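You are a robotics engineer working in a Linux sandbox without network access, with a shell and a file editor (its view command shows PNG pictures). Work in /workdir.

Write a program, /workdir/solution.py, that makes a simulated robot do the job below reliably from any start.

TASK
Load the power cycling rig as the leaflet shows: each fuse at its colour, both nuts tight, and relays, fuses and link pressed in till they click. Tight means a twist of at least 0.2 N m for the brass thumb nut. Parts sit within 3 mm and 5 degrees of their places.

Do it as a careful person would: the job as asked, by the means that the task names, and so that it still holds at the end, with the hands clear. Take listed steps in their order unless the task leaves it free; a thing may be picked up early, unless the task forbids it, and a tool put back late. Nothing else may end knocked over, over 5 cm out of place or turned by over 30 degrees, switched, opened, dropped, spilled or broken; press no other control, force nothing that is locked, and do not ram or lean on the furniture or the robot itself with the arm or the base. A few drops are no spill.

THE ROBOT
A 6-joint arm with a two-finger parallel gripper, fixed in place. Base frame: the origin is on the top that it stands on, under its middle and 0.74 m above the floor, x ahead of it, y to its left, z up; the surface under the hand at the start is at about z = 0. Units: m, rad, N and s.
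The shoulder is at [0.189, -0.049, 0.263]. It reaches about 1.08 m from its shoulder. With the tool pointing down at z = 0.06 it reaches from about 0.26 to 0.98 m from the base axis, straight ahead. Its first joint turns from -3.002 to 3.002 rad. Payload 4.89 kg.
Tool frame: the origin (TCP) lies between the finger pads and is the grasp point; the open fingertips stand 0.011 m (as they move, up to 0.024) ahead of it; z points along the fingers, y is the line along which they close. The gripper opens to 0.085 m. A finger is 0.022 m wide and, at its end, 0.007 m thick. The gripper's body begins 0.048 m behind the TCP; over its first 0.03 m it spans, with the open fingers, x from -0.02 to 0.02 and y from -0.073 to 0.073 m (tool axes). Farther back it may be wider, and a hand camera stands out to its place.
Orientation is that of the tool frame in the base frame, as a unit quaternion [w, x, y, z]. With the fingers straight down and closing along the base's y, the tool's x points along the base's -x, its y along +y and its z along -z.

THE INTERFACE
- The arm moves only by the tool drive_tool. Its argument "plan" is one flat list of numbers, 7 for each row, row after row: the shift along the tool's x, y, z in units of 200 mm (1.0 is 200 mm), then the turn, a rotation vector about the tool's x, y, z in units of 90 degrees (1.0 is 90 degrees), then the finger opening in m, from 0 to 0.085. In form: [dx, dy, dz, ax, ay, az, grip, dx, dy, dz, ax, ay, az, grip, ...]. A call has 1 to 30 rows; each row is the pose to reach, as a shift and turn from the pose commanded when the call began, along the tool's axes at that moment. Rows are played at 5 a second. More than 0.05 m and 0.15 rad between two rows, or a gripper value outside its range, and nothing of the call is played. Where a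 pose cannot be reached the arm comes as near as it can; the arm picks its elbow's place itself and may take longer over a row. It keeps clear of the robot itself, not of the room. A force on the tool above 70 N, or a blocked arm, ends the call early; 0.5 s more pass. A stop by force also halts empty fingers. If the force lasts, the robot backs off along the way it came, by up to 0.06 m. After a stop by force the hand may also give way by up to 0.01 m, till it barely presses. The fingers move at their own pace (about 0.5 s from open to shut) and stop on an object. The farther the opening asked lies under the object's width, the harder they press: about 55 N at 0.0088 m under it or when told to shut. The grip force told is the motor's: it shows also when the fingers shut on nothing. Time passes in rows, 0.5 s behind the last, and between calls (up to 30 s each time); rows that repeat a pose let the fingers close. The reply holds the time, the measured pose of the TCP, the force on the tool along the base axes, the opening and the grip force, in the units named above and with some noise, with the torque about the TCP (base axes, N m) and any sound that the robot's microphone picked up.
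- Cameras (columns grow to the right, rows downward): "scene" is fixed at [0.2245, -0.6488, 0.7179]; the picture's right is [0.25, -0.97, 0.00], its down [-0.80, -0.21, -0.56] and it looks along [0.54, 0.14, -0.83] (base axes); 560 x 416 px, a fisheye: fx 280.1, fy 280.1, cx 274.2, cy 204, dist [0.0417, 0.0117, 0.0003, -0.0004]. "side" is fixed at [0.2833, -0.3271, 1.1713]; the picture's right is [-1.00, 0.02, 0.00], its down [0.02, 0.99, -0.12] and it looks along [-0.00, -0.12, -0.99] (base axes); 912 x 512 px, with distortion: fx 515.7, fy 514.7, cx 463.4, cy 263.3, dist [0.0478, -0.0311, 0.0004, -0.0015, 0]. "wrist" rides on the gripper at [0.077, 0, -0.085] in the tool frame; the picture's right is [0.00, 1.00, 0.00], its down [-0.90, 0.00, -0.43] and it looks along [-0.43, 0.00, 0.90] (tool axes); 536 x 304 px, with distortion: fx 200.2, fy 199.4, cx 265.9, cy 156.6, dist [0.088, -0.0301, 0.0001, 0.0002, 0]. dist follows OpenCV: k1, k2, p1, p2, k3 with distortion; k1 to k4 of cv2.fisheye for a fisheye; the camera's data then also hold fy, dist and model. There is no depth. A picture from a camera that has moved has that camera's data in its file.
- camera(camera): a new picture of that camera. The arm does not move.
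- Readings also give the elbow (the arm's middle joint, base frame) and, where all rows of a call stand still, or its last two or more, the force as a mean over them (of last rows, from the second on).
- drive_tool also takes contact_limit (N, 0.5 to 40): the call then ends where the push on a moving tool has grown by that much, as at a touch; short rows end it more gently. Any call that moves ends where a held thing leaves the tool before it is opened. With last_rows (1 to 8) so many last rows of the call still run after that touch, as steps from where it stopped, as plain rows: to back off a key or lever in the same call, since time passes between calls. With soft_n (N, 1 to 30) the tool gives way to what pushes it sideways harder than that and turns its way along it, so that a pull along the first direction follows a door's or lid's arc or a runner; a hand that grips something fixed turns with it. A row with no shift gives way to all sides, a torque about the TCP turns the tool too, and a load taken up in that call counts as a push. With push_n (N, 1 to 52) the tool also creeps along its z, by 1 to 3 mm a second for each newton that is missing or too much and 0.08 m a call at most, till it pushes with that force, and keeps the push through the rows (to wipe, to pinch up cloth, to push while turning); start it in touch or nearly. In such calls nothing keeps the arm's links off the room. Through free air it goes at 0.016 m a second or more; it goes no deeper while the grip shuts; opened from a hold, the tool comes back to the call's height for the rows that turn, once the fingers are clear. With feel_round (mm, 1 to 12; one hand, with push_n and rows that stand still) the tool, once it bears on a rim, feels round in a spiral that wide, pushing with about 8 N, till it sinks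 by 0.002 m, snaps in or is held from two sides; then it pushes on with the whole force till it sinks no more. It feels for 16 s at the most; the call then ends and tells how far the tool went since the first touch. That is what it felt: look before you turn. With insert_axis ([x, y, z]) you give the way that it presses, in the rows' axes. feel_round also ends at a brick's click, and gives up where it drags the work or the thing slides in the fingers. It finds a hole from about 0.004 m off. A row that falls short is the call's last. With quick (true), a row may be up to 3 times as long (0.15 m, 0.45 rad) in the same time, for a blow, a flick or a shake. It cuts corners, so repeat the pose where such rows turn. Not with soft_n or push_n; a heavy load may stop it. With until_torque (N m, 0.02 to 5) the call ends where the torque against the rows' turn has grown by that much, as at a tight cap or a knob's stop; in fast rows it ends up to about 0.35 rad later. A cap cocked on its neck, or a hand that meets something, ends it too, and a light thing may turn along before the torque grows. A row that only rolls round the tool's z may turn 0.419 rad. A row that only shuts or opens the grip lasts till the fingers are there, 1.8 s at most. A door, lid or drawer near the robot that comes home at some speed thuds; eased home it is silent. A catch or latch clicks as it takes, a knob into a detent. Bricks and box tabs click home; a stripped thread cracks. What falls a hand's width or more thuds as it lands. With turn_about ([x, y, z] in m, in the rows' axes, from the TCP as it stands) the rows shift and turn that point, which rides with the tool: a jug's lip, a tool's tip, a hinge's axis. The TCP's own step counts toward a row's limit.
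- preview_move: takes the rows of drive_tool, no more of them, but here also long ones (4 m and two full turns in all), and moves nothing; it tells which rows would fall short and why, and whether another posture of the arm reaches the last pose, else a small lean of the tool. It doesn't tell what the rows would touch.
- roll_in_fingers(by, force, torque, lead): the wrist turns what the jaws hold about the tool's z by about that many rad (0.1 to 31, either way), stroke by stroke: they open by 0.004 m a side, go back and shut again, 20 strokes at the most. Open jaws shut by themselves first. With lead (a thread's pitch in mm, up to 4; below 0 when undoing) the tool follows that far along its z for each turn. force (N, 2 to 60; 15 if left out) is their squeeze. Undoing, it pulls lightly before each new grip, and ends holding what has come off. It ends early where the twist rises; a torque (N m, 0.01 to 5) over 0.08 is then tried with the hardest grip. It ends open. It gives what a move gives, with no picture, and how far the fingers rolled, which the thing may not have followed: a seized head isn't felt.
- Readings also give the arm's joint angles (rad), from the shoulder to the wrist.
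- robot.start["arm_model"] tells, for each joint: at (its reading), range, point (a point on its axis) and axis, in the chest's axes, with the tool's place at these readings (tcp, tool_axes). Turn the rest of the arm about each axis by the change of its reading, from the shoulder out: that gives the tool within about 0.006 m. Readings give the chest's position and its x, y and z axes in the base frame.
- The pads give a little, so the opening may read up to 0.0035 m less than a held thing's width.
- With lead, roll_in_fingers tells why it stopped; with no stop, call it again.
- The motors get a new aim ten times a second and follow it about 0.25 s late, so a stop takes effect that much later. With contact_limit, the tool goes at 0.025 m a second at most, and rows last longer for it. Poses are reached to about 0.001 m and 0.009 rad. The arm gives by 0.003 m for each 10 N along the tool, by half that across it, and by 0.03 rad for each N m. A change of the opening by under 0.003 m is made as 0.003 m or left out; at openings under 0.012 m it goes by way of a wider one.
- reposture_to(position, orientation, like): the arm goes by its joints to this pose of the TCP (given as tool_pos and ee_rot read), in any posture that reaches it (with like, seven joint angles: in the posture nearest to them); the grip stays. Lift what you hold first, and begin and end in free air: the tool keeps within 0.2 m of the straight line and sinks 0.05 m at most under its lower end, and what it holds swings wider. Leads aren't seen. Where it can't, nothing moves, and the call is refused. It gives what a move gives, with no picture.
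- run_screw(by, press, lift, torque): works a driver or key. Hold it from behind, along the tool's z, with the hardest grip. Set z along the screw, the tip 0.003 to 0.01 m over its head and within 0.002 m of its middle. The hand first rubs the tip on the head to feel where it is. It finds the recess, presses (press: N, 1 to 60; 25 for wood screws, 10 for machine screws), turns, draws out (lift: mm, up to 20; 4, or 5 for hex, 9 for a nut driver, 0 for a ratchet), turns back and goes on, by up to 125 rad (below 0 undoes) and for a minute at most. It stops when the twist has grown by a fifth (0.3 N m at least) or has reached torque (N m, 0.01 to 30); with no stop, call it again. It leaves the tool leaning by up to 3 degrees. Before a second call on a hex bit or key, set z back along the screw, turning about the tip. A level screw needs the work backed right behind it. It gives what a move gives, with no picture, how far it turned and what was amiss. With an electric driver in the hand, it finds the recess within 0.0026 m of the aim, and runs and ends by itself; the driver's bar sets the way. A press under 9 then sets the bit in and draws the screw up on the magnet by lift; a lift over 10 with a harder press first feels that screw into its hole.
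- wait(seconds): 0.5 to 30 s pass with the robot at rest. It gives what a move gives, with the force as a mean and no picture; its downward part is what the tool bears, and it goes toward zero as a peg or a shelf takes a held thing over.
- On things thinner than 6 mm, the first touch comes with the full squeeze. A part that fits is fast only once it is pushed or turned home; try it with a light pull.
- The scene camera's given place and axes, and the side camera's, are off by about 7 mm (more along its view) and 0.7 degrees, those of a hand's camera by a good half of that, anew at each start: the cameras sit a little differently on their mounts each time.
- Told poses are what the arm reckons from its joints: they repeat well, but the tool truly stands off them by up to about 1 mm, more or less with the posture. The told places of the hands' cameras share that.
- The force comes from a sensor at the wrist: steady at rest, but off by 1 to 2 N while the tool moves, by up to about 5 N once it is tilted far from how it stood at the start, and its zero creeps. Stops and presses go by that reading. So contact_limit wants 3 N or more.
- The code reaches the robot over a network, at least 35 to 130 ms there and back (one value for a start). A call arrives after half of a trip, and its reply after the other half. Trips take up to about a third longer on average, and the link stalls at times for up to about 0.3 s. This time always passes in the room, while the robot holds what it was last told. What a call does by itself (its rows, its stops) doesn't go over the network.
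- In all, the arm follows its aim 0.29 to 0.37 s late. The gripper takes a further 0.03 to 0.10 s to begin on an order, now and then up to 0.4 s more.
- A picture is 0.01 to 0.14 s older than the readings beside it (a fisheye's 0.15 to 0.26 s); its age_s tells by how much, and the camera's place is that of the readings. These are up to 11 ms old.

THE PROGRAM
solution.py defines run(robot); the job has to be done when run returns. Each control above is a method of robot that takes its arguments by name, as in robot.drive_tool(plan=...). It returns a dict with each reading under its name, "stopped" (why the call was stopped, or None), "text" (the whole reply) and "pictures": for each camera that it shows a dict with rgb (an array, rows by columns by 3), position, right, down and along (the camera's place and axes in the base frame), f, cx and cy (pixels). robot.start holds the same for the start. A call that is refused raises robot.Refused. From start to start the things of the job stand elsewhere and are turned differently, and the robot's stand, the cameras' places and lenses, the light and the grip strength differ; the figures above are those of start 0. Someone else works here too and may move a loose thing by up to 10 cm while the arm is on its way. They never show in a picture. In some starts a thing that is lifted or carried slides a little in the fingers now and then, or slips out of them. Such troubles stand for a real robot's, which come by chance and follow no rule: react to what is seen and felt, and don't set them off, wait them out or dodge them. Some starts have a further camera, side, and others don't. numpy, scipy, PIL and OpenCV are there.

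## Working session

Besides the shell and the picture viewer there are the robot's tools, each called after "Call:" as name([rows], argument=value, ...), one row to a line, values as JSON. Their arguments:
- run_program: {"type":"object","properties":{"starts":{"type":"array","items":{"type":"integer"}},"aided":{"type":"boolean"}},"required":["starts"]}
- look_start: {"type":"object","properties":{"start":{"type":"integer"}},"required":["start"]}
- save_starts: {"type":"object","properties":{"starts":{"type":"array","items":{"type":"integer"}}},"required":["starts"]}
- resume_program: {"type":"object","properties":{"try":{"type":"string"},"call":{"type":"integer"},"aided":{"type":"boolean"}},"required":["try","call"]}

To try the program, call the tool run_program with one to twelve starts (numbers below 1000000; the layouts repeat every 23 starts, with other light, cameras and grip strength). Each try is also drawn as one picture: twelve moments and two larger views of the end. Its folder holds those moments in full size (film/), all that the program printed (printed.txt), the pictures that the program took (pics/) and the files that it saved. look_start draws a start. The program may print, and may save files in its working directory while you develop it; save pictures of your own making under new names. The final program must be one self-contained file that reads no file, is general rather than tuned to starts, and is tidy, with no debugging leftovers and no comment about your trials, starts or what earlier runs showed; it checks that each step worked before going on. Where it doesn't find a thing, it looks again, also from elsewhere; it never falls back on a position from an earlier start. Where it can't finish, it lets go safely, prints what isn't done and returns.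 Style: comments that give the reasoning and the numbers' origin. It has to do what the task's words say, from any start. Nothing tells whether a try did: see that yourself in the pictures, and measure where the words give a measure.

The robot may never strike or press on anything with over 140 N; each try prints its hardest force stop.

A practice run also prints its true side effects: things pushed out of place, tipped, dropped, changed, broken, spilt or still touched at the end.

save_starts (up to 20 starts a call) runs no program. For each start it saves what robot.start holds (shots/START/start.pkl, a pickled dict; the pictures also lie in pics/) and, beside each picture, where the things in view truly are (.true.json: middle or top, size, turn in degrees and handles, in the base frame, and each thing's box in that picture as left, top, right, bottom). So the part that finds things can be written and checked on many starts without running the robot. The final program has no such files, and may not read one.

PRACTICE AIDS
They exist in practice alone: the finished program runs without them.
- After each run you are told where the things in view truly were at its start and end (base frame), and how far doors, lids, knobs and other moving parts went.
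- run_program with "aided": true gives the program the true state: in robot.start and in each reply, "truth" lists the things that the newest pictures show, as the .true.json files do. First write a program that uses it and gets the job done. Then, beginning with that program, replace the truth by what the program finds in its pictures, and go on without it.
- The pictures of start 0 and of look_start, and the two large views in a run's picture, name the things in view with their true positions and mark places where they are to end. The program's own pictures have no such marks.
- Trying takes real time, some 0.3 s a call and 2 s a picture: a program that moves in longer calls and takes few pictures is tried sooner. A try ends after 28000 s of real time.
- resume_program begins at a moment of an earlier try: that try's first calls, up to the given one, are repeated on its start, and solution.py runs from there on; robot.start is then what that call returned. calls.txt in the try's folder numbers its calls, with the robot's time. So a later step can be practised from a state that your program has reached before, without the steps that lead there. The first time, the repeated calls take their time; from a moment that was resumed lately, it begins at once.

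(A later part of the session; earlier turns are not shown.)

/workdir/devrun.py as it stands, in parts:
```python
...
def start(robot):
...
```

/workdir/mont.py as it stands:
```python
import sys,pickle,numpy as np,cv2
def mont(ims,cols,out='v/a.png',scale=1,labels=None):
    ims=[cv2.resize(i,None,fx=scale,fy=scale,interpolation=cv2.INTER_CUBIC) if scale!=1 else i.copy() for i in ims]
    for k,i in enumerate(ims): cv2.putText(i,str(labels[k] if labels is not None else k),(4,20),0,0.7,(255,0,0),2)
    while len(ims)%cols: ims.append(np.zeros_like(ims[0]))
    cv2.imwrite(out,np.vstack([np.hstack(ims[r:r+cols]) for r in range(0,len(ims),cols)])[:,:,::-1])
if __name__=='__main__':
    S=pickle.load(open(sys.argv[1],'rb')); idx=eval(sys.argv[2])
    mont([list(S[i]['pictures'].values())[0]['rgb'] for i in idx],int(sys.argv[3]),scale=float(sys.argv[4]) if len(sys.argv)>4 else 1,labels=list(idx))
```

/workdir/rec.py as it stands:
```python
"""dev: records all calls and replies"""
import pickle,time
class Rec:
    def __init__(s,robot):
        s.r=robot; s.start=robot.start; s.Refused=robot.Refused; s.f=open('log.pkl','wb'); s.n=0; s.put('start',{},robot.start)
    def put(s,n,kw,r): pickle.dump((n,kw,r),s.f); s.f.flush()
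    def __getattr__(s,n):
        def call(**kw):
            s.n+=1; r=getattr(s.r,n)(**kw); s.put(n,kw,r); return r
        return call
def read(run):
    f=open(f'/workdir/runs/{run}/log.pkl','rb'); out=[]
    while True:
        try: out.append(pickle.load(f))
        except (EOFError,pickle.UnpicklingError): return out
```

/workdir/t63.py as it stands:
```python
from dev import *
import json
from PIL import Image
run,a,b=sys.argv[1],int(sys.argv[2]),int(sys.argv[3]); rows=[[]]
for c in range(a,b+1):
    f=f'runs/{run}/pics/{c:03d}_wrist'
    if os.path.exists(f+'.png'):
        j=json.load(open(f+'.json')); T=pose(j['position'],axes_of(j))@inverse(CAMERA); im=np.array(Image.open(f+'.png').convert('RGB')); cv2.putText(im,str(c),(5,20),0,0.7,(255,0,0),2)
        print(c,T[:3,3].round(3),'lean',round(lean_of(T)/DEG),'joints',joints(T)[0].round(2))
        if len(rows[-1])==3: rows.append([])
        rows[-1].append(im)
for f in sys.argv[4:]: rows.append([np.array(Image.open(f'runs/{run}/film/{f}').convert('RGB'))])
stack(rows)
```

View /workdir/v/e1.png

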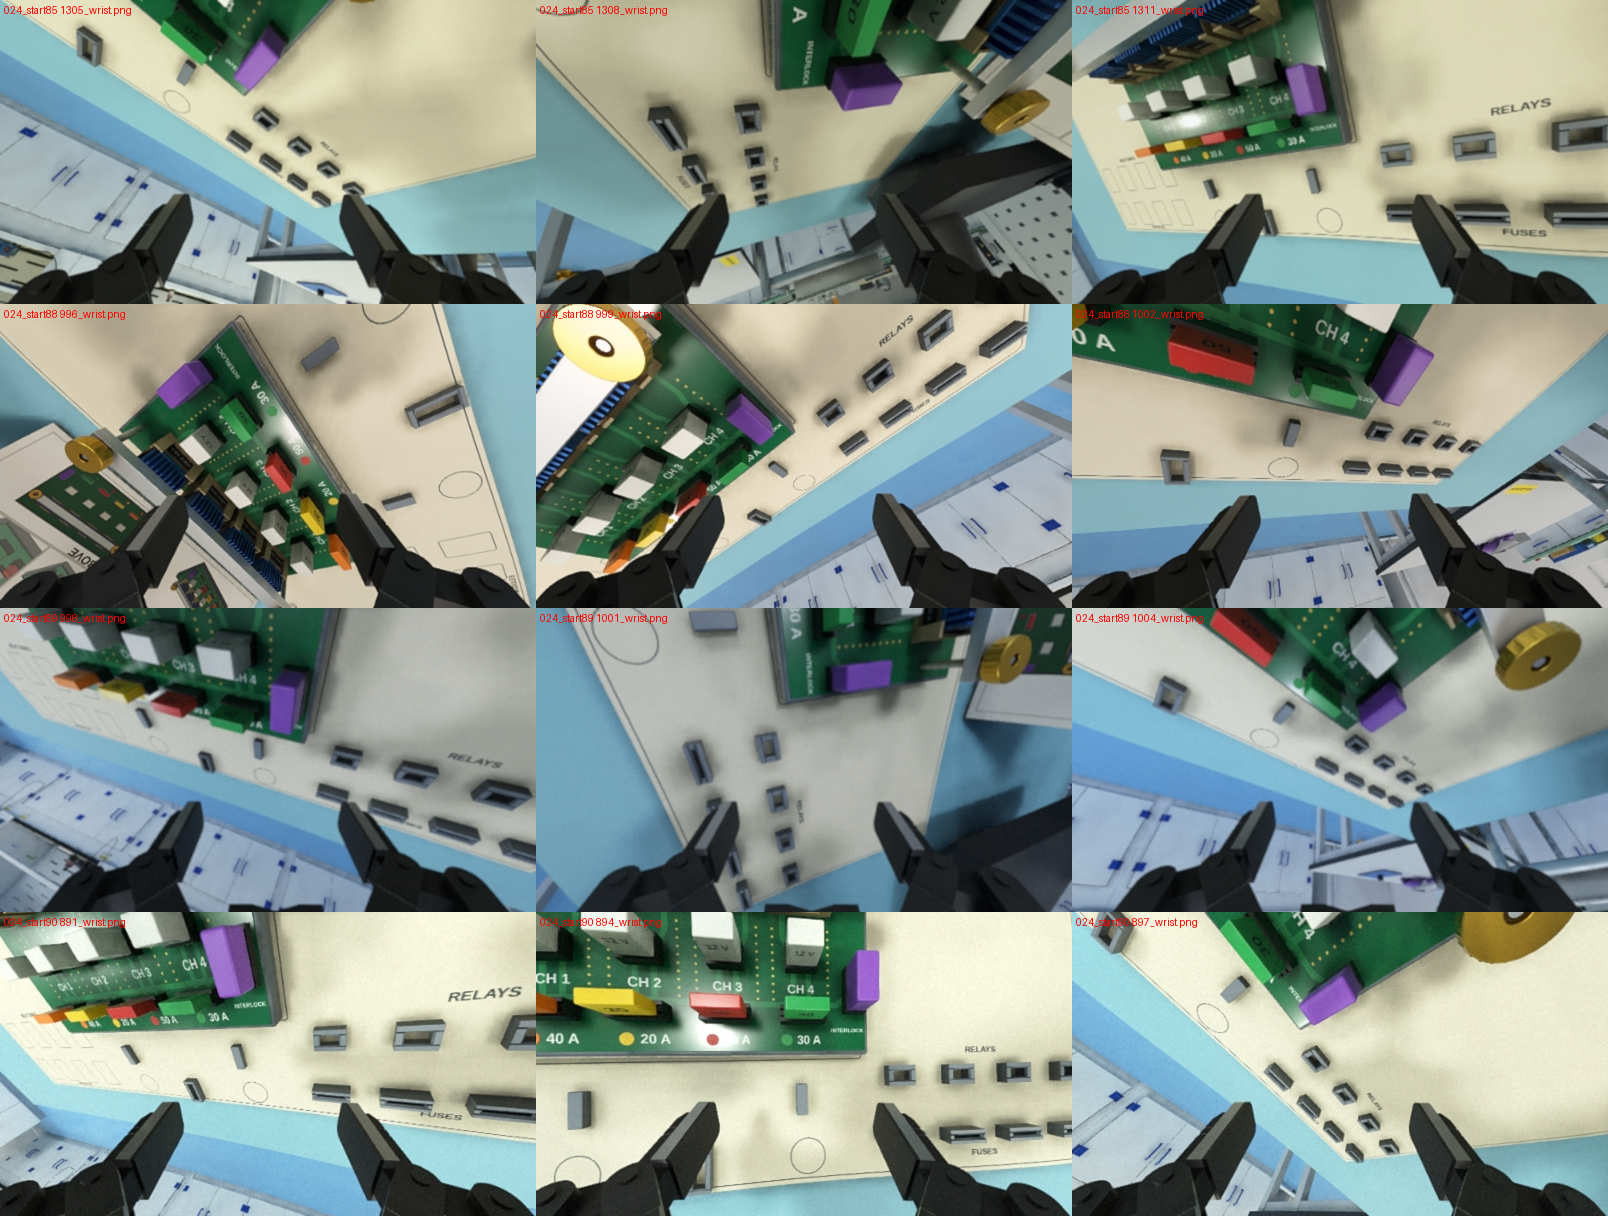

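View /workdir/v/e2.png

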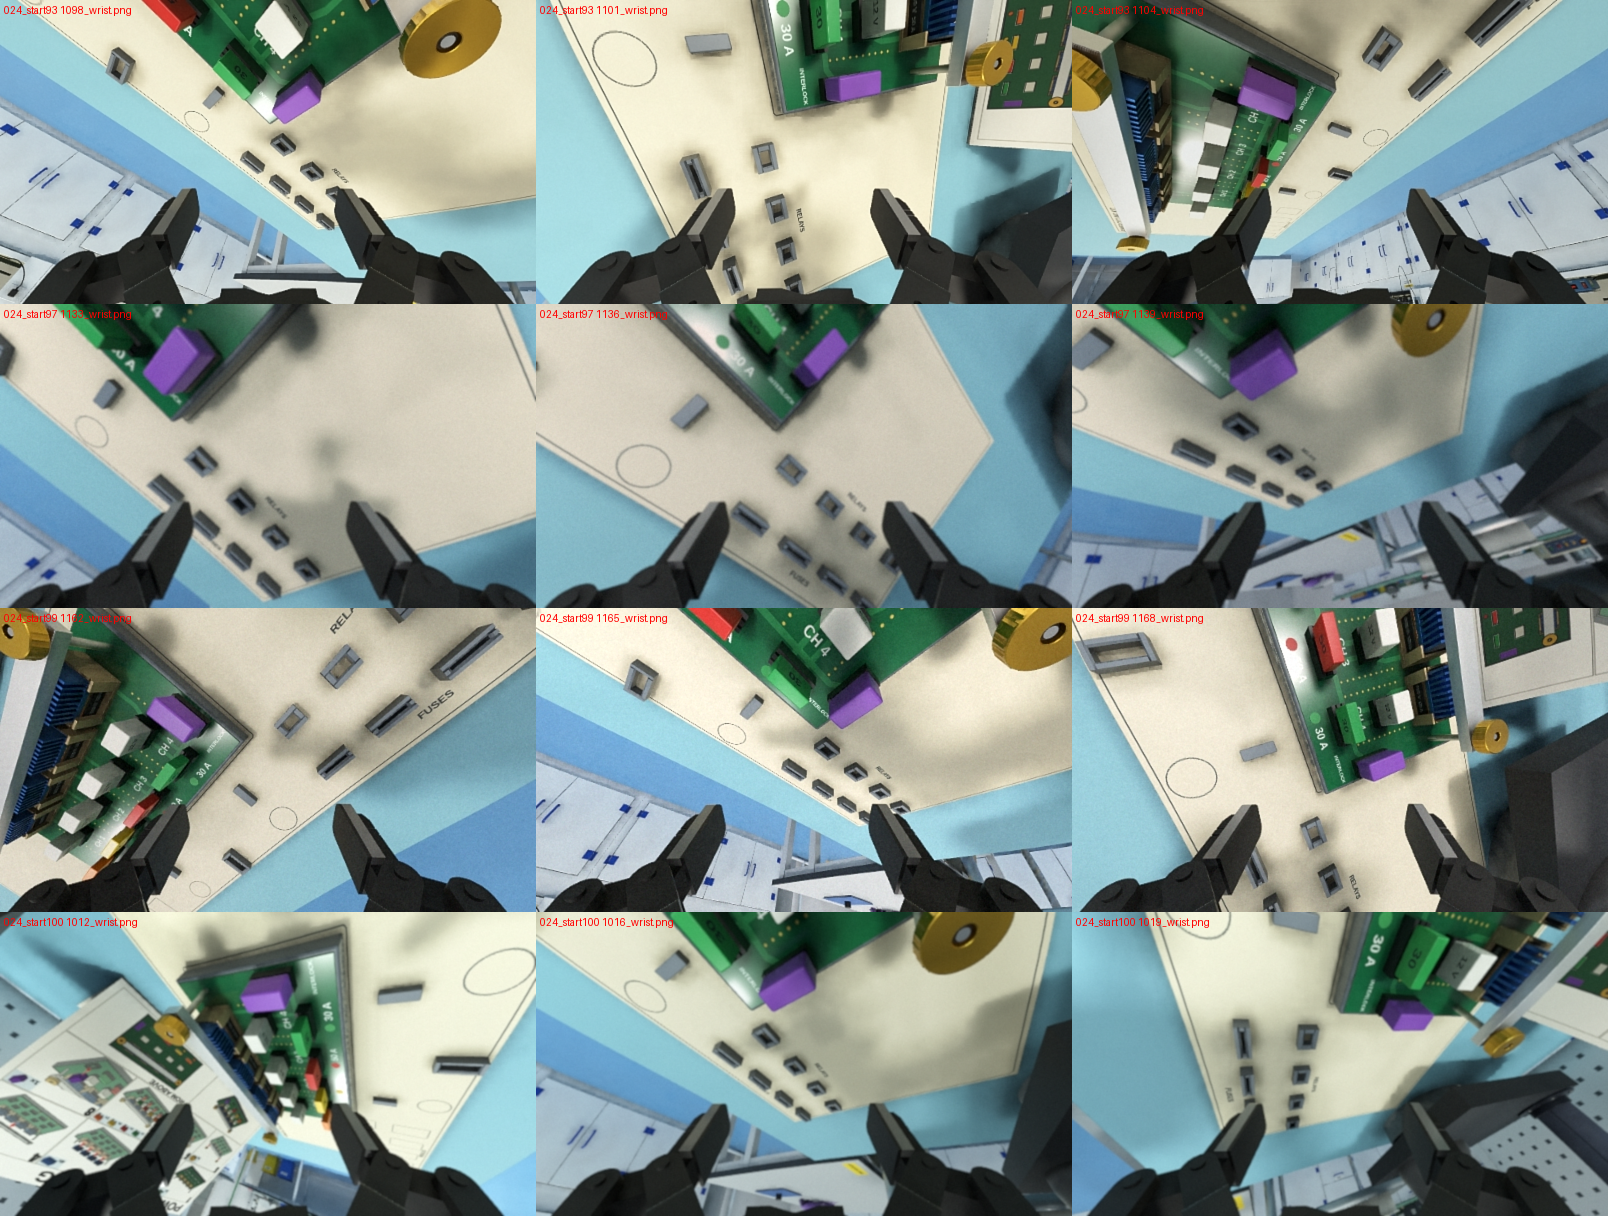

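View /workdir/v/e3.png

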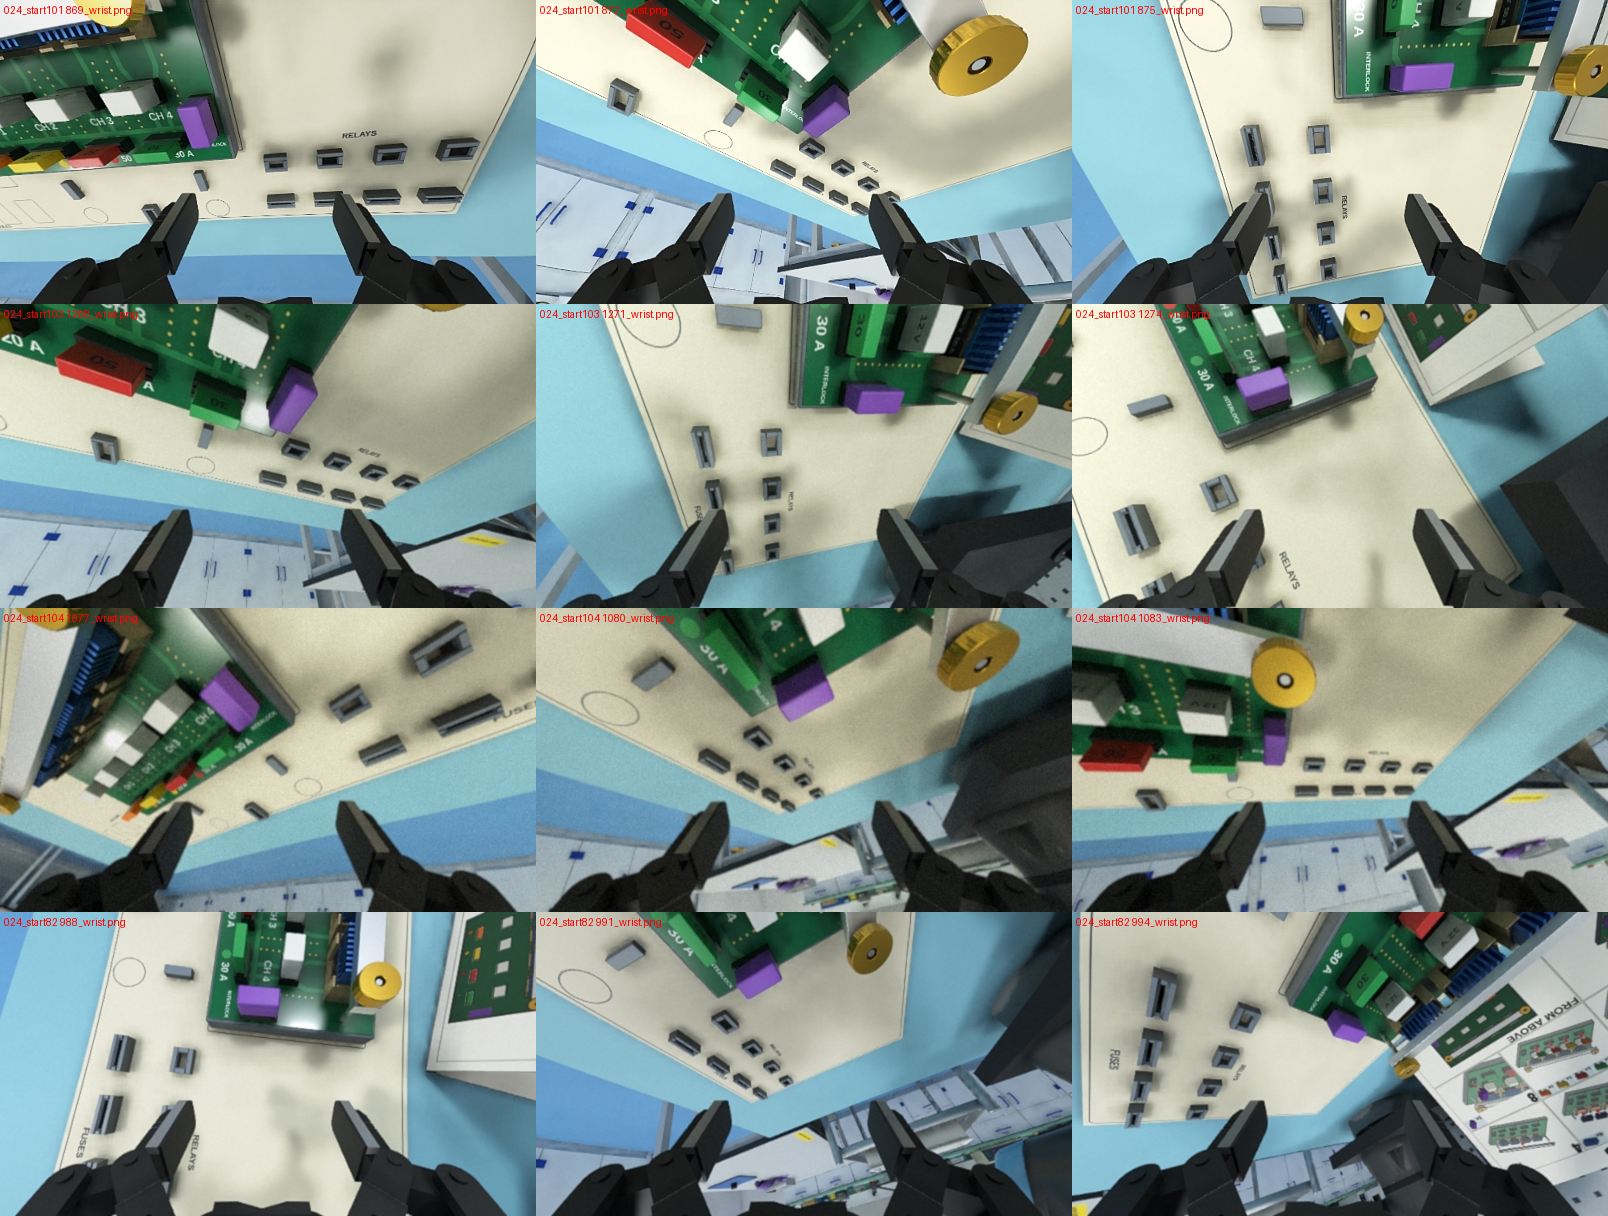

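```bash
cd /workdir; sed -n 366,386p runs/024_start97/calls.txt | cut -c1-400; cat runs/024_start97/printed.txt; ls runs/024_start97/pics | awk -F_ '$1>355 && $1<400' | grep png | tr '\n' ' '; cat dev.py; cat wrapper.py
```

```text
366 522.1 s drive_tool
367 522.4 s preview_move
368 524.5 s drive_tool
369 524.6 s camera
370 524.9 s preview_move
371 526.6 s drive_tool
372 526.7 s camera
373 527.0 s preview_move
374 528.8 s drive_tool
375 528.9 s camera
376 541.7 s preview_move
377 542.4 s preview_move
378 545.4 s drive_tool
379 547.2 s drive_tool
380 547.5 s preview_move
381 547.7 s preview_move
382 547.8 s preview_move
383 548.2 s preview_move
384 548.4 s preview_move
385 548.5 s preview_move
386 548.9 s preview_move
Setback: the hand met something.
Setback: the hand can't take the relay.
The rig is loaded.
358_wrist.png 362_wrist.png 366_wrist.png 379_wrist.png 382_wrist.png 385_wrist.png 389_wrist.png 397_wrist.png import sys,pickle,time
sys.path.insert(0,'/workdir')
from main import *
from rect import truth
np.set_printoptions(precision=4,suppress=True,linewidth=200)
def layout_of(robot):
    return int(np.argmin([np.linalg.norm(np.array(pickle.load(open(f'/workdir/shots/{s}/start.pkl','rb'))['tool_pos'])-robot.start['tool_pos']) for s in range(23)]))
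def rig_of(s):
    b=[t for t in truth(s) if t['name']=='clamp bar'][0]['centre']; return pose([b[0]-0.12,b[1],0])
def tool_of(r):
    w,x,y,z=r['ee_rot']; return pose(r['tool_pos'],Rotation.from_quat([x,y,z,w]).as_matrix())
class Dev:
    def __init__(s,robot): s.r=robot; s.last=robot.start; s.g=0.085; s.shots=[]
    @property
    def T(s): return tool_of(s.last)
    def play(s,rows,g=None,**kw):
        s.g=s.g if g is None else g
        for k in range(0,len(rows),30):
            base=s.T if k==0 else rows[k-1]; plan=[]
            for T in rows[k:k+30]:
                D=inverse(base)@T; plan+=[*(D[:3,3]/0.2),*(rotvec_of(D[:3,:3])/(np.pi/2)),s.g]
            s.last=s.r.drive_tool(plan=[float(x) for x in plan],**kw)
            if s.last['stopped'] or 'out of reach' in s.last['text']:
                print('STOP',s.last['stopped'],[l for l in s.last['text'].split('\n') if 'reach' in l]); break
        return s.last
    def go(s,T,g=None,hold=0,step=0.045,tstep=0.14,**kw):
        rows=list(straight_rows(s.T,T,step,tstep))
        if len(rows)>21: 
            s.play(rows[:20],g,**kw); rows=list(straight_rows(s.T,T,step,tstep))
        return s.play(rows+[T]*hold,g,**kw)
    def shot(s,tag=None,cam='wrist'):
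        r=s.r.camera(camera=cam); r['read']={k:v for k,v in s.last.items() if k!='pictures'}; r['tag']=tag; s.shots.append(r); return r
    def save(s): pickle.dump(s.shots,open('shots.pkl','wb'))
    def say(s,t=''):
        r=s.last; print(t,r['time'],r['tool_pos'],'F',r['ft_force'],'M',r['wrist_torque'],'w',r['opening'],r['grip_force'],r['stopped'],{k:v for k,v in r.items() if k not in ('stopped','text','time','tool_pos','ee_rot','ft_force','mean force','wrist_torque','opening','grip_force','joint angles','elbow',"joints allow a turn about the tool's z of",'chest position','chest axes','pictures','truth')})
straight_rows=rows_between
CAM=pose([0.077,0,-0.0841],turn([0,-25.463*DEG,0])@yawed(90*DEG))
def within_reach(T):
    for k in range(60):
        if joint_room(T)>0.08: return T
        d=unit(T[:3,3]*[1,1,0]); T=shifted(T,d*0.01*(1 if np.hypot(*T[:2,3])<0.5 else -1))
    print('unreachable'); return T
from mont import mont
def load(path,cam=None):
    S=pickle.load(open(f'/workdir/runs/{path}/shots.pkl','rb')); cam=cam or Camera(); V=[]
    for s in S:
        if 'wrist' not in s['pictures'] or 'read' not in s: continue
        r=s['read']; v=View(cam,s['pictures']['wrist'],np.array(r['tool_pos']),r['opening']); v.tag=s.get('tag'); V.append(v)
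    return cam,V
def dots(im,uv,k=1,col=(255,0,0),r=1):
    for u in np.reshape(uv,(-1,2)):
        if abs(u).max()<3000: cv2.circle(im,tuple(np.round(((u+0.5)*k-0.5)*16).astype(int).tolist()),int(r*16),col,-1 if r<2 else 1,cv2.LINE_AA,4)
def big(v,k): return cv2.resize(v.rgb.astype(np.uint8),None,fx=k,fy=k,interpolation=cv2.INTER_CUBIC)
def loadcal(path,L):
    cam,V=load(path); cam.mount_error,rig=pickle.load(open(f'/workdir/cal{L}.pkl','rb')); return cam,V,rig
def ortho(v,F,z,x0,x1,y0,y1,res=0.2,step=10,gamma=0.7):
    uv=v.project(plane_grid(F,np.arange(x0,x1,res)*MM,np.arange(y0,y1,res)*MM,z*MM)).astype(np.float32)
    im=np.clip(cv2.remap(v.rgb,uv,None,cv2.INTER_CUBIC),0,255); im=(255*(im/255.)**gamma).astype(np.uint8)
    for x in np.arange(np.ceil(x0/step)*step,x1,step):
        r=int(round((x-x0)/res)); im[r,::5]=(255,0,0); cv2.putText(im,'%d'%x,(0,r-2),0,0.4,(255,0,255),1)
    for y in np.arange(np.ceil(y0/step)*step,y1,step):
        r=int(round((y-y0)/res)); im[::5,r]=(255,0,0); cv2.putText(im,'%d'%y,(r+1,10),0,0.4,(255,0,255),1)
    return im
def stack(rows,f='/workdir/v/a.png'):
    rows=[np.hstack([np.pad(i,((0,max(j.shape[0] for j in r)-i.shape[0]+4),(0,4),(0,0))) for i in r]) for r in rows]
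    W=max(i.shape[1] for i in rows)
    cv2.imwrite(f,np.vstack([np.pad(i,((0,0),(0,W-i.shape[1]),(0,0))) for i in rows])[:,:,::-1])
import rec
def views_of(run,cam=None):
    """all wrist views of a logged run, with the index of the call"""
    L=rec.read(run); last=L[0][2]; cam=cam or Camera(last['pictures']['wrist'],tool_of(last)); V=[]
    for i,(n,kw,r) in enumerate(L):
        if n in('drive_tool','wait','roll_in_fingers','reposture_to'): last=r
        if n=='camera' and 'wrist' in r['pictures']:
            v=View(cam,r['pictures']['wrist'],np.array(last['tool_pos']),last['opening']); v.call=i; V.append(v)
    return cam,V
def load(path,cam=None):
    S=pickle.load(open(f'/workdir/runs/{path}/shots.pkl','rb')); V=[]
    for s in S:
        if 'wrist' not in s['pictures'] or 'read' not in s: continue
        r=s['read']
        if cam is None: cam=Camera(s['pictures']['wrist'],tool_of(r)); cam.told=pose([0.077,0,-0.0841],turn([0,-25.463*DEG,0])@yawed(90*DEG))
        v=View(cam,s['pictures']['wrist'],np.array(r['tool_pos']),r['opening']); v.tag=s.get('tag'); V.append(v)
    return cam,V
import os,glob
SETS={s:f'015_start{s}' for s in (23,24,26,27,28,29,30,31,32,34,35,37)}; SETS.update({25:'014_start25',33:'014_start33'})
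def dataset(s):
    """camera, [overview, 4 cal, 11 survey], rig"""
    cam,V=load(f'008_start{s}') if s<23 else views_of(SETS[s]); f=f'/workdir/cal{s}.pkl'
    if not os.path.exists(f):
        rig=calibrate(cam,V[1:5],find_board(V[0])); rig=refine_mount(cam,V[1:],rig); pickle.dump((cam.mount_error,rig),open(f,'wb'))
    cam.mount_error,rig=pickle.load(open(f,'rb')); return cam,V,rig
ALL=[0,5,13,15]+sorted(SETS)

def white(v,rig):
    P=plane_grid(rig,np.arange(-110,190,6)*MM,np.arange(-370,370,6)*MM,MAT_TOP).reshape(-1,3)
    uv=v.project(P); c=sample(v.rgb,uv)[sample(v.free,uv)>0]; l=c.sum(1)
    c=c[(l>np.percentile(l,50))&(l<np.percentile(l,85))]
    return np.median(c,0)

K={k.name:k for k in KIT}
def notes(run):
    f=open(f'/workdir/runs/{run}/notes.pkl','rb'); out=[]
    while True:
        try: out.append(pickle.load(f))
        except (EOFError,pickle.UnpicklingError): return out
def part_of(t): return Part(K[t[0]],t[1],t[2])
class Run:
    def __init__(s,run):
        s.name=run=os.path.basename(glob.glob(f'/workdir/runs/{run}')[0]); s.L=rec.read(run); s.N=notes(run); st=s.L[0][2]; s.cam=Camera(st['pictures']['wrist'],tool_of(st))
        if s.N: s.cam.mount_error=s.N[-1]['mount']; s.cam.white=s.N[-1]['white']
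    def reading(s,i):
        while s.L[i][0] in('camera','preview_move'): i-=1
        return s.L[i][2]
    def view(s,i,b=None):
        r=s.reading(i); v=View(s.cam,s.L[i][2]['pictures']['wrist'],np.array(r['tool_pos']),r['opening']); v.call=i
        return b.painted(v) if b else v
    def pics(s,a=0,b=10**9): return [i for i,l in enumerate(s.L) if l[0]=='camera' and a<=i<=b]
    def tagged(s,tag): return [n for n in s.N if n['tag']==tag]
    def at(s,call,tag=None): return [n for n in s.N if n['call']==call and tag in(None,n['tag'])][0]
    def bench(s,n):
        class A: pass
        a=A(); a.camera=s.cam; b=Bench(a); b.mat,b.rig=n['mat'],n['rig']; b.loose=[part_of(t) for t in n['loose']]; b.fitted=[part_of(t) for t in n['fitted']]; return b
def crop(v,part=None,k=4,r=40,at=None,col=(255,0,0),frame=None):
    im=big(v,k); f=frame if frame is not None else (part.frame if part else None)
    if part is not None:
        E=part.kind.edges; eye=apply(inverse(f),v.frame[:3,3]); d=eye-E[:,:3]
        E=E[np.maximum((d*E[:,6:9]).sum(1),(d*E[:,9:12]).sum(1))>0]; E=E[~part.kind.core.hide(E[:,:3],eye)]; dots(im,v.project(apply(f,E[:,:3])),k,r=0.7,col=col)
    c=v.project(f[:3,3] if at is None else at).round().astype(int); c=np.clip(c,r,[535-r,303-r])
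    return im[(c[1]-r)*k:(c[1]+r)*k,(c[0]-r)*k:(c[0]+r)*k]
import sys
sys.path.insert(0, '/workdir')
from devrun import run
```

```bash
cd /workdir; cat src/70_bench.py; cat src/20_kin.py
```

```text
# ---------------------------------------------------------------- what is known about the bench

# Wide views from above everything on the table (x, y of the TCP), the front right first.
OVERVIEWS = [(0.40, -0.46), (0.62, -0.46), (0.10, -0.65), (0.55, -0.10), (0.50, 0.30)]
OVERVIEW_HEIGHT = 0.35
# Two rows of views, 0.23 m up, show each spot on and round the mat four times or more: x, yaw, pitch, ys.
# The second pair of rows is for looking again from elsewhere.
SURVEYS = [[(0.0, 180, 12, np.linspace(0.32, -0.32, 5)), (0.21, 180, 25, np.linspace(-0.38, 0.38, 6))],
           [(-0.02, 90, 15, np.linspace(0.44, -0.36, 7)), (0.17, 270, 15, np.linspace(-0.44, 0.36, 7))]]
# Fits of parts that are there have a merit of 0.7 to 1.2, or 0.6 if overexposed; those of ghosts stay under 0.55.
LEAST_MERIT, SURE_MERIT = 0.6, 0.9


def tool_for_camera(position, rotation):
    return pose(position - rotation @ CAMERA[:3, 3], rotation)


def tool_facing(point, rotation, distance):
    """Where a hand that is turned so sees a point from a distance, above the fingers in the picture."""
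    return tool_for_camera(point - distance * rotation @ CAMERA[:3, :3] @ unit(np.array([0, -0.25, 1])), rotation)


def set_apart(parts, taken):
    """The parts that overlap neither what is taken nor an earlier one of them."""
    kept = []
    for part in parts:
        if not part.overlaps(taken + [other.group for other in kept]):
            kept.append(part)
    return kept


class Bench:
    """Where the mat, the rig and the parts are, kept up by looking."""

    def __init__(self, arm):
        self.arm, self.mat, self.rig = arm, None, None
        self.surveys, self.colours = 0, None  # the colours are those of the channels' dots
        self.loose, self.fitted = [], []  # the first in the base frame, the second in the rig's
        self.random = np.random.default_rng(0)
        self.setbacks = 0  # since a part last went in; the more there are, the more is tried

    def fixtures(self):
        return [(self.mat, GROUND), (self.mat, HOLDERS), (self.mat @ LEAFLET_FOOT, LEAFLET), (pose(), ROBOT_STAND),
                (self.rig, BOARD + POCKETS + STUDS + SOCKETS)]

    def solids(self, without=None):
        return Solids(self.fixtures() + [part.group for part in self.loose if part is not without]
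                      + [(self.rig @ part.frame, part.kind.boxes) for part in self.fitted if part is not without])

    def painted(self, view):
        view.maps = paint_maps(view, self.mat, self.rig)
        return view

    def ground_grid(self, middle, half_x, half_y):
        """Points 4 mm apart on the table, the mat or the board round a spot."""
        grid = plane_grid(pose(middle * [1, 1, 0], self.mat[:3, :3]), np.arange(-half_x, half_x, 0.004),
                          np.arange(-half_y, half_y, 0.004), 0)
        for top, solid in ((MAT_TOP, (self.mat, GROUND)), (BOARD_TOP, (self.rig, BOARD))):
            grid[Solids([solid]).distance(grid * [1, 1, 0] + UP * (top - MM)) < 0, 2] = top
        return grid

    def fits_of(self, kind, count, views, grid, known, expected):
        """Fits for up to so many parts of a kind over a grid, and some for what only looks like one.

        `known` are the parts that are accounted for, `expected` those that were seen there before."""
        placed = [(self.rig @ part.frame, part.kind.boxes) for part in self.fitted]
        ground = Solids([(self.mat, GROUND), (self.rig, BOARD + POCKETS)] + placed)
        fixed = Solids(self.fixtures() + placed)
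        fits = [best_fit(kind, [part.frame], views, fixed.near(part.frame[:3, 3], 0.2))
                for part in expected if part.kind is kind]
        # One that fell may have landed in a place.
        for place in itertools.chain(*leaflet_steps(self.colours)):
            frame, showing = self.rig @ place.frame, views_of_spot(views, apply(self.rig, place.frame[:3, 3]))
            if place.kind is kind and len(showing) > 1 and not Part(kind, frame).overlaps(placed):
                fits.append(fitted_part(kind, frame, showing, fixed.near(frame[:3, 3], 0.2)))
        for paint in kind.wide_paints:
            alike = [part.group for part in known if paint in part.kind.wide_paints]
            # White also shows on the fuses' blades and in glare, so it gets more tries.
            last = len(fits) + count + (12 if paint == "white" else 4) + len(alike)
            for spot in spots_of(paint, views, grid, Solids(alike)):
                showing = views_of_spot(views, spot + 0.01 * UP)
                sure = Solids([part.group for part in fits if part.merit > SURE_MERIT])
                if (len(fits) < last and len(showing) > 1
                        and sure.distance(spot + UP * np.array([[0.006], [0.014], [0.024]])).min() > 2 * MM):
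                    rough = search_pose(kind, spot, showing, ground.near(spot, 0.2), self.random)
                    fits.append(best_fit(kind, rough, showing, fixed.near(spot, 0.2)))
            if len(set_apart([part for part in fits if part.merit > SURE_MERIT], placed)) >= count:
                break
        return fits

    def parts_in(self, views, grid, expected=()):
        """The loose parts that the views show over a grid, the surest first."""
        known = [Part(part.kind, self.rig @ part.frame) for part in self.fitted]
        missing = collections.Counter(KIT) - collections.Counter(part.kind for part in self.fitted)
        fits, ground = [], Solids([(self.mat, GROUND), (self.rig, BOARD)])
        for kind, count in missing.items():
            sure = [part for part in fits if part.merit > SURE_MERIT]
            fits += self.fits_of(kind, count, views, grid, known + sure, expected)
        for part in fits:
            # Ghosts, as of the mat's edge, tend to lie sunk in the ground.
            part.merit += 0.04 * min(ground.clearance(part.frame[None], part.kind.boxes, 0)[0] / MM + 2, 0)
        least_merit = LEAST_MERIT - 0.03 * min(self.setbacks, 4)
        for part in sorted(fits, key=lambda part: -part.merit):
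            taken = [other.group for other in known]
            rests = Solids(self.fixtures() + taken).clearance(part.frame[None], part.kind.boxes, 0.01)[0] < 0.006
            if part.merit > least_merit and missing[part.kind] and rests and not part.overlaps(taken):
                known.append(part)
                missing[part.kind] -= 1
        return known[len(self.fitted):]

    def look_from(self, tool):
        """A view from this pose, or from one nearer to the middle of the arm's range. None if neither works."""
        inwards = unit(tool[:3, 3] * [1, 1, 0]) * np.sign(0.5 - np.hypot(*tool[:2, 3]))
        nearby = [shifted(tool, inwards * far) for far in np.arange(0, 0.3, 0.03)]
        for tool in [tool for tool in nearby if joint_room(tool) > 0.08][:3]:
            if self.arm.travel(tool, self.solids()):
                return self.arm.look()
        return None

    def overview(self, x, y):
        """The board's rough pose from a wide view. One cut off by the picture's edge is looked at again from above."""
        arm = self.arm
        table = Solids([(pose([0, 0, OVERVIEW_HEIGHT - 0.07]), GROUND[:1])])  # all that may stand on it
        arm.slide(shifted(arm.tool, UP * max(0, OVERVIEW_HEIGHT - arm.tool[2, 3])), 0.045)
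        for _ in range(3):
            if not arm.travel(pose([x, y, OVERVIEW_HEIGHT], facing_down(np.pi, 20 * DEG)), table):
                return None
            view = arm.look()
            board = find_board(view)
            if board is None or sample(view.free, view.project(apply(board, corners_of(BOARD[0])))).all():
                return board
            x, y = board[:2, 3] + [0.1, 0]
        return None

    def find_rig(self):
        """Fits the rig's place, and at first the camera's mount, to views from four sides; returns those views.

        It is looked for where it last was, and then from above."""
        first, last = self.mat is None, self.rig
        for rough in itertools.chain([last], (self.overview(x, y) for x, y in OVERVIEWS)):
            if rough is None:
                continue
            self.rig, self.mat = rough, rough if first else self.mat
            middle = apply(rough, VIAS.mean(0))
            pan = joints(pose(middle + 0.1 * UP, facing_down(np.pi)))[0][0]
            views = []
            for yaw, pitch, roll in np.array([(315, 5, 15), (225, -12, 0), (135, 25, -15), (45, -5, 0)]) * DEG:
                views.append(self.look_from(tool_facing(middle, facing_down(pan + yaw, pitch, roll), 0.18)))
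            views = [view for view in views if view]
            if len(views) < 3:
                continue
            rig = calibrate(self.arm.camera, views, rough) if first else find_again(views, rough)
            if rig is not None:
                self.rig, self.mat = rig, rig if first else self.mat
                return views
        self.rig, self.mat = last, None if first else self.mat
        raise Trouble("the rig wasn't found")

    def look_round(self):
        """Finds the rig, and the loose parts on it, on the mat and on the table. Each time it looks wider."""
        self.arm.grip = FULL_OPENING
        close, wider = self.find_rig(), min(self.surveys, 4) * 0.02
        wide = [self.look_from(tool_for_camera(apply(self.mat, [x, y * (1 + 2 * wider), 0.23 + wider / 2]),
                                               self.mat[:3, :3] @ facing_down(yaw * DEG, pitch * DEG)))
                for x, yaw, pitch, ys in SURVEYS[self.surveys % 2] for y in ys]
        views = close + [view for view in wide if view]
        self.rig = refine_mount(self.arm.camera, views, self.rig)
        if not self.surveys:
            self.mat, self.arm.camera.white = self.rig, mat_colour(views[len(close):], self.rig)
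            self.colours = dot_colours(close, self.rig)
        self.surveys += 1
        grid = self.ground_grid(apply(self.mat, [0.07, 0, 0]), 0.2 + 1.5 * wider, 0.52 + 1.5 * wider)
        self.loose = self.parts_in([self.painted(view) for view in views], grid)
        note("survey", len(self.loose), len(self.fitted), keep=views)

    def follow(self, view):
        """Updates the rig's pose from a view. False if too little of it shows."""
        rig = follow_rig(view, self.rig)
        note("follow", None if rig is None else (inverse(self.rig) @ rig)[:3, 3] / MM)
        self.rig = self.rig if rig is None else rig
        return rig is not None

    def views_round(self, points, count=3):
        """Close views of some points, from directions well apart. The poses are the best of many drawn by chance."""
        solids, middle, drawn = self.solids(), points.mean(0), 800
        self.arm.grip = FULL_OPENING
        rotations = np.array([facing_down(*angles) for angles in
                              self.random.uniform([0, -30, -25], [360, 40, 25], (drawn, 3)) * DEG])
        # The points' middle is to show in the picture's upper half, clear of the fingers.
        in_camera = self.random.uniform([-0.4, -0.5, 1], [0.4, 0, 1], (drawn, 3))
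        sights = np.einsum("nij,nj->ni", rotations @ CAMERA[:3, :3], unit(in_camera))
        distances = self.random.uniform(0.14, 0.32, drawn)
        eyes = middle - sights * distances[:, None]
        tools = np.array([tool_for_camera(*placed) for placed in zip(eyes, rotations)])
        right, down, along = np.einsum("nji,npj->inp", rotations @ CAMERA[:3, :3], points - eyes[:, None])
        zenith = angle_between(sights, -UP)
        good = ((np.abs(right) < 1.1 * along) & (down > -0.65 * along) & (down < 0.15 * along)).all(1)
        good &= (joint_room(tools) > 0.12) & (zenith < 55 * DEG)
        good[good] = hand_clearance(tools[good], FULL_OPENING, solids, 0.05) > 0.045
        fixed = Solids(self.fixtures()).near(middle, 0.2)
        top = np.r_[middle[:2], points[:, 2].max()]
        good[good] = [not fixed.hide(top[None], eye)[0] for eye in eyes[good]]
        views, spread = [], np.full(drawn, 50 * DEG)
        for _ in range(3 * count):
            way = np.abs(joints(tools)[0] - joints(self.arm.tool)[0]).max(1)
            worth = spread - np.abs(zenith - 32 * DEG) / 2 - 3 * distances - 0.05 * way
            best = np.where(good, worth, -np.inf).argmax()
            if len(views) == count or not good[best]:
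                break
            if self.arm.travel(tools[best], solids):
                views.append(self.painted(self.arm.look()))
                spread = np.minimum(spread, angle_between(sights, sights[best]))
            good &= np.linalg.norm(tools - tools[best], axis=(1, 2)) > 0.5
        if len(views) < 2:
            raise Trouble("the hand can't get a close view")
        return views

    def take_in(self, found, views):
        """Adds newly seen parts to the known ones. Of two in one spot, that stays which suits these views better."""
        for new in found:
            rivals = [old for old in self.loose if old.overlaps([new.group])]
            near = Solids(self.fixtures()).near(new.frame[:3, 3], 0.2)
            # A part that shows only in part is better fitted from where it was known to be.
            again = [fitted_part(old.kind, old.frame, views, near) for old in rivals]
            best = max(again + [new], key=lambda part: part.merit - 0.05 * (part is new))
            self.loose = [old for old in self.loose if old not in rivals or not old.overlaps([best.group])] + [best]

    def look_closely(self, part):
        """A part as it lies now, and the views that show it."""
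        for _ in range(3):
            spot, views = part.frame[:3, 3], self.views_round(apply(part.frame, part.kind.corners))
            self.loose = [other for other in self.loose if other is not part]
            for half in (0.05, 0.14):  # someone may have moved it by 0.1 m
                found = self.parts_in(views, self.ground_grid(spot, half, half), [part])
                self.take_in(found, views)
                same = [new for new in found if new.kind is part.kind and new in self.loose]
                if same:
                    break
            else:
                break
            part = min(same, key=lambda new: np.linalg.norm(new.frame[:3, 3] - spot))
            if np.linalg.norm(part.frame[:3, 3] - spot) < 0.025:
                return part, views
        raise Trouble(f"the {part.kind.name} isn't where it was")

    def free_spots(self, near, solids):
        """Spots on the mat with room round them and in easy reach, apart from each other, the nearer ones first."""
        xs, ys = np.arange(-80, 165, 15) * MM, np.arange(-345, 346, 15) * MM  # a part's length inside the mat's edges
        spots = plane_grid(self.mat, xs, ys, MAT_TOP).reshape(-1, 3)
        others = Solids([group for group in solids.groups if group[1] is not GROUND])
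        worth = (np.minimum(others.distance(spots + 0.01 * UP), 0.055) - 0.08 * np.linalg.norm(spots - near, axis=1)
                 - 0.5 * np.maximum(np.abs(np.linalg.norm((spots - SHOULDER)[:, :2], axis=1) - 0.6) - 0.22, 0))
        for _ in range(4):
            spot = spots[worth.argmax()]
            yield spot
            worth[np.linalg.norm(spots - spot, axis=1) < 0.08] = -1
# ---------------------------------------------------------------- the arm's reach

# Read off robot.start["arm_model"]: a UR5e, elbow up, as it stands at the start.
SHOULDER = np.array([0.06, 0.0, 0.263])
UPPER_ARM, FOREARM, WRIST_SIDE, WRIST_LINK, WRIST_TO_TCP = 0.425, 0.392, 0.134, 0.100, 0.2421
WRIST_RADIUS = 0.07  # the wrist's housings keep within this of their joints' centres
# The model's ranges. The elbow and the second wrist joint also stay off their singular postures,
# and the elbow off 2.77, from where preview_move has the arm meet itself.
JOINT_LOW = np.array([-2.96, -1.65, 0.20, -1.15, 0.25, -3.05])
JOINT_HIGH = np.array([2.96, 1.95, 2.76, 4.76, 2.89, 3.05])


def joints(tools):
    """Joint angles for tool poses (..., 4, 4), and the wrist's three joint centres."""
    x, y, z, tcp = (tools[..., :3, k] for k in range(4))
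    wrist = tcp - WRIST_TO_TCP * z
    w = wrist - SHOULDER
    radius = np.maximum(np.hypot(w[..., 0], w[..., 1]), WRIST_SIDE)
    pan = np.arctan2(w[..., 1], w[..., 0]) - np.arcsin(WRIST_SIDE / radius)
    out = np.stack([np.cos(pan), np.sin(pan), 0 * pan], -1)
    side = np.cross(UP, out)
    link = unit(np.cross(z, side))
    reach, height = np.sum((w - WRIST_LINK * link) * out, -1), (w - WRIST_LINK * link)[..., 2]
    elbow = np.arccos(np.clip((reach ** 2 + height ** 2 - UPPER_ARM ** 2 - FOREARM ** 2)
                              / (2 * UPPER_ARM * FOREARM), -1, 1))
    lift = np.arctan2(reach, height) - np.arctan2(FOREARM * np.sin(elbow), UPPER_ARM + FOREARM * np.cos(elbow))
    bend = lift + elbow + np.arctan2(link[..., 2], np.sum(link * out, -1))
    roll = np.arctan2(np.sum(y * link, -1), -np.sum(x * link, -1))
    angles = np.stack([pan, lift, elbow, bend, angle_between(z, side), roll], -1)
    return angles, np.stack([wrist, wrist - WRIST_LINK * link, wrist - WRIST_LINK * link - WRIST_SIDE * side], -2)


def joint_room(tools):
    """How far (rad) the nearest joint is from its end; below 0 the pose is out of reach."""
    angles = joints(tools)[0]
    return np.minimum(angles - JOINT_LOW, JOINT_HIGH - angles).min(-1)


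def about_base(angle):
    """A turn about the first joint's axis."""
    return pose(SHOULDER, yawed(angle)) @ pose(-SHOULDER)


def rows_between(start, goal, step=0.045, turn_step=0.14, arc=False):
    """Poses after `start` up to `goal`, on a straight line or an arc about the base.

    The hand rolls the way round that the last joint allows."""
    first, last = (joints(tool)[0][0] * arc for tool in (start, goal))
    start, goal = about_base(-first) @ start, about_base(-last) @ goal
    tilt = swing(start[:3, 2], goal[:3, 2])
    shortest = rotvec_of((turn(tilt) @ start[:3, :3]).T @ goal[:3, :3])[2]
    shift = goal[:3, 3] - start[:3, 3]
    length = np.linalg.norm(shift) + abs(last - first) * max(np.hypot(*start[:2, 3]), np.hypot(*goal[:2, 3]))
    for roll in (shortest, shortest - np.copysign(2 * np.pi, shortest)):
        angle = np.hypot(np.linalg.norm(tilt), roll) + abs(last - first)
        count = int(np.ceil(max(length / step, angle / turn_step, 1)))
        rows = np.array([about_base(first + (last - first) * s)
                         @ pose(start[:3, 3] + shift * s, turn(tilt * s) @ start[:3, :3] @ yawed(roll * s))
                         for s in np.arange(count + 1) / count])
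        if np.abs(np.diff(joints(rows)[0][:, 5])).max() < np.pi:
            break
    return rows[1:]
```

```bash
cd /workdir; cat > solution.py <<'EOF'
from PIL import Image
def run(robot):
    print(robot.start["text"])
    print({k: v for k, v in robot.start.items() if k not in ("pictures", "text", "arm_model")})
    for cam in ("scene", "wrist", "side"):
        try:
            robot.camera(camera=cam)
        except robot.Refused as e:
            print(e)
EOF
python3 t63.py 024_start97 379 397
```

```text
379 [ 0.385 -0.807  0.086] lean 21 joints [-1.28  1.03  1.06  2.38  1.8   0.45]
382 [ 0.361 -0.78   0.115] lean 12 joints [-1.4   0.92  1.15  2.22  1.43 -1.41]
385 [ 0.392 -0.792  0.125] lean 9 joints [-1.32  1.2   0.46  1.51  1.6  -2.54]
389 [ 0.355 -0.762  0.082] lean 5 joints [-1.35  0.96  1.11  2.14  1.62 -1.88]
397 [ 0.299 -0.459  0.109] lean 5 joints [-1.36  0.39  2.04  2.35  1.55  0.21]
```

Call:
resume_program(try="024_start97", call=378)

```text
start 97: the program ran to its end; ended at 546 s after 3 calls; force stops 0; side effects: none; picture: runs/025_start97/film.png
truly, at the start (base frame, m): test module middle [0.344, -0.879, 0.015], turned -66.0 degrees; heat sink middle [0.367, -0.792, 0.019], turned -114.0 degrees; test module middle [0.376, -0.725, 0.015], turned -88.0 degrees; heat sink middle [0.432, -0.775, 0.019], turned 180.0 degrees; test module middle [0.478, -0.861, 0.015], turned -126.0 degrees; heat sink middle [0.509, -0.741, 0.019], turned 63.0 degrees; test module middle [0.549, -0.918, 0.013], turned 167.0 degrees; heat sink middle [0.426, -0.926, 0.018], turned -97.0 degrees; clamp bar middle [0.464, -0.54, 0.021], turned 90.0 degrees; plug-in relay middle [0.407, -0.372, 0.016], turned -118.0 degrees; orange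 fuse middle [0.531, -0.222, 0.012], turned 73.0 degrees; plug-in relay middle [0.395, -0.275, 0.016], turned -121.0 degrees; yellow fuse middle [0.525, -0.355, 0.012], turned -2.0 degrees; plug-in relay middle [0.445, -0.248, 0.026], turned 90.0 degrees; red fuse middle [0.527, -0.157, 0.012], turned 134.0 degrees; plug-in relay middle [0.381, -0.147, 0.012], turned 118.0 degrees
truly, at the end (base frame, m): test module middle [0.299, -0.568, 0.043], turned -90.0 degrees; heat sink middle [0.299, -0.625, 0.061], turned -90.0 degrees; test module middle [0.299, -0.624, 0.043], turned -90.0 degrees; heat sink middle [0.299, -0.568, 0.061], turned -90.0 degrees; test module middle [0.299, -0.512, 0.043], turned -90.0 degrees; heat sink middle [0.299, -0.512, 0.061], turned -90.0 degrees; test module middle [0.299, -0.456, 0.043], turned 90.0 degrees; heat sink middle [0.299, -0.456, 0.061], turned 91.0 degrees; clamp bar middle [0.464, -0.54, 0.021], turned 90.0 degrees; plug-in relay middle [0.407, -0.372, 0.016], turned -118.0 degrees; orange fuse middle [0.53, -0.222, 0.012], turned 73.0 degrees; plug-in relay middle [0.395, -0.275, 0.016], turned -121.0 degrees; yellow fuse middle [0.525, -0.355, 0.012], turned -2.0 degrees; plug-in relay middle [0.445, -0.248, 0.026], turned 90.0 degrees; red fuse middle [0.527, -0.156, 0.011], turned 134.0 degrees; plug-in relay middle [0.381, -0.146, 0.012], turned 117.0 degrees
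time: 545.4
tool_pos: [0.0104, -0.7828, 0.3296]
ee_rot: [0.003, 0.987, -0.115, 0.113]
ft_force: [-0.5, -0.2, -1.3]
wrist_torque: [0.03, -0.09, 0.03]
opening: 0.0853
grip_force: 0.0
joint angles: [-1.876, 0.716, 0.0, 0.894, 1.571, 1.347, 1.494]
elbow: [-0.017, -0.2679, 0.584]
joints allow a turn about the tool's z of: [1.571, -4.538]
chest position: [0.0, -0.0, 0.263]
chest axes: [[1.0, -0.0001, 0.0], [0.0001, 1.0, 0.0], [0.0, 0.0, 1.0]]
{'stopped': None, 'time': 545.4, 'tool_pos': [0.0104, -0.7828, 0.3296], 'ee_rot': [0.003, 0.987, -0.115, 0.113], 'ft_force': [-0.5, -0.2, -1.3], 'wrist_torque': [0.03, -0.09, 0.03], 'opening': 0.0853, 'grip_force': 0.0, 'joint angles': [-1.876, 0.716, 0.0, 0.894, 1.571, 1.347, 1.494], 'elbow': [-0.017, -0.2679, 0.584], "joints allow a turn about the tool's z of": [1.571, -4.538], 'chest position': [0.0, -0.0, 0.263], 'chest axes': [[1.0, -0.0001, 0.0], [0.0001, 1.0, 0.0], [0.0, 0.0, 1.0]]}
```

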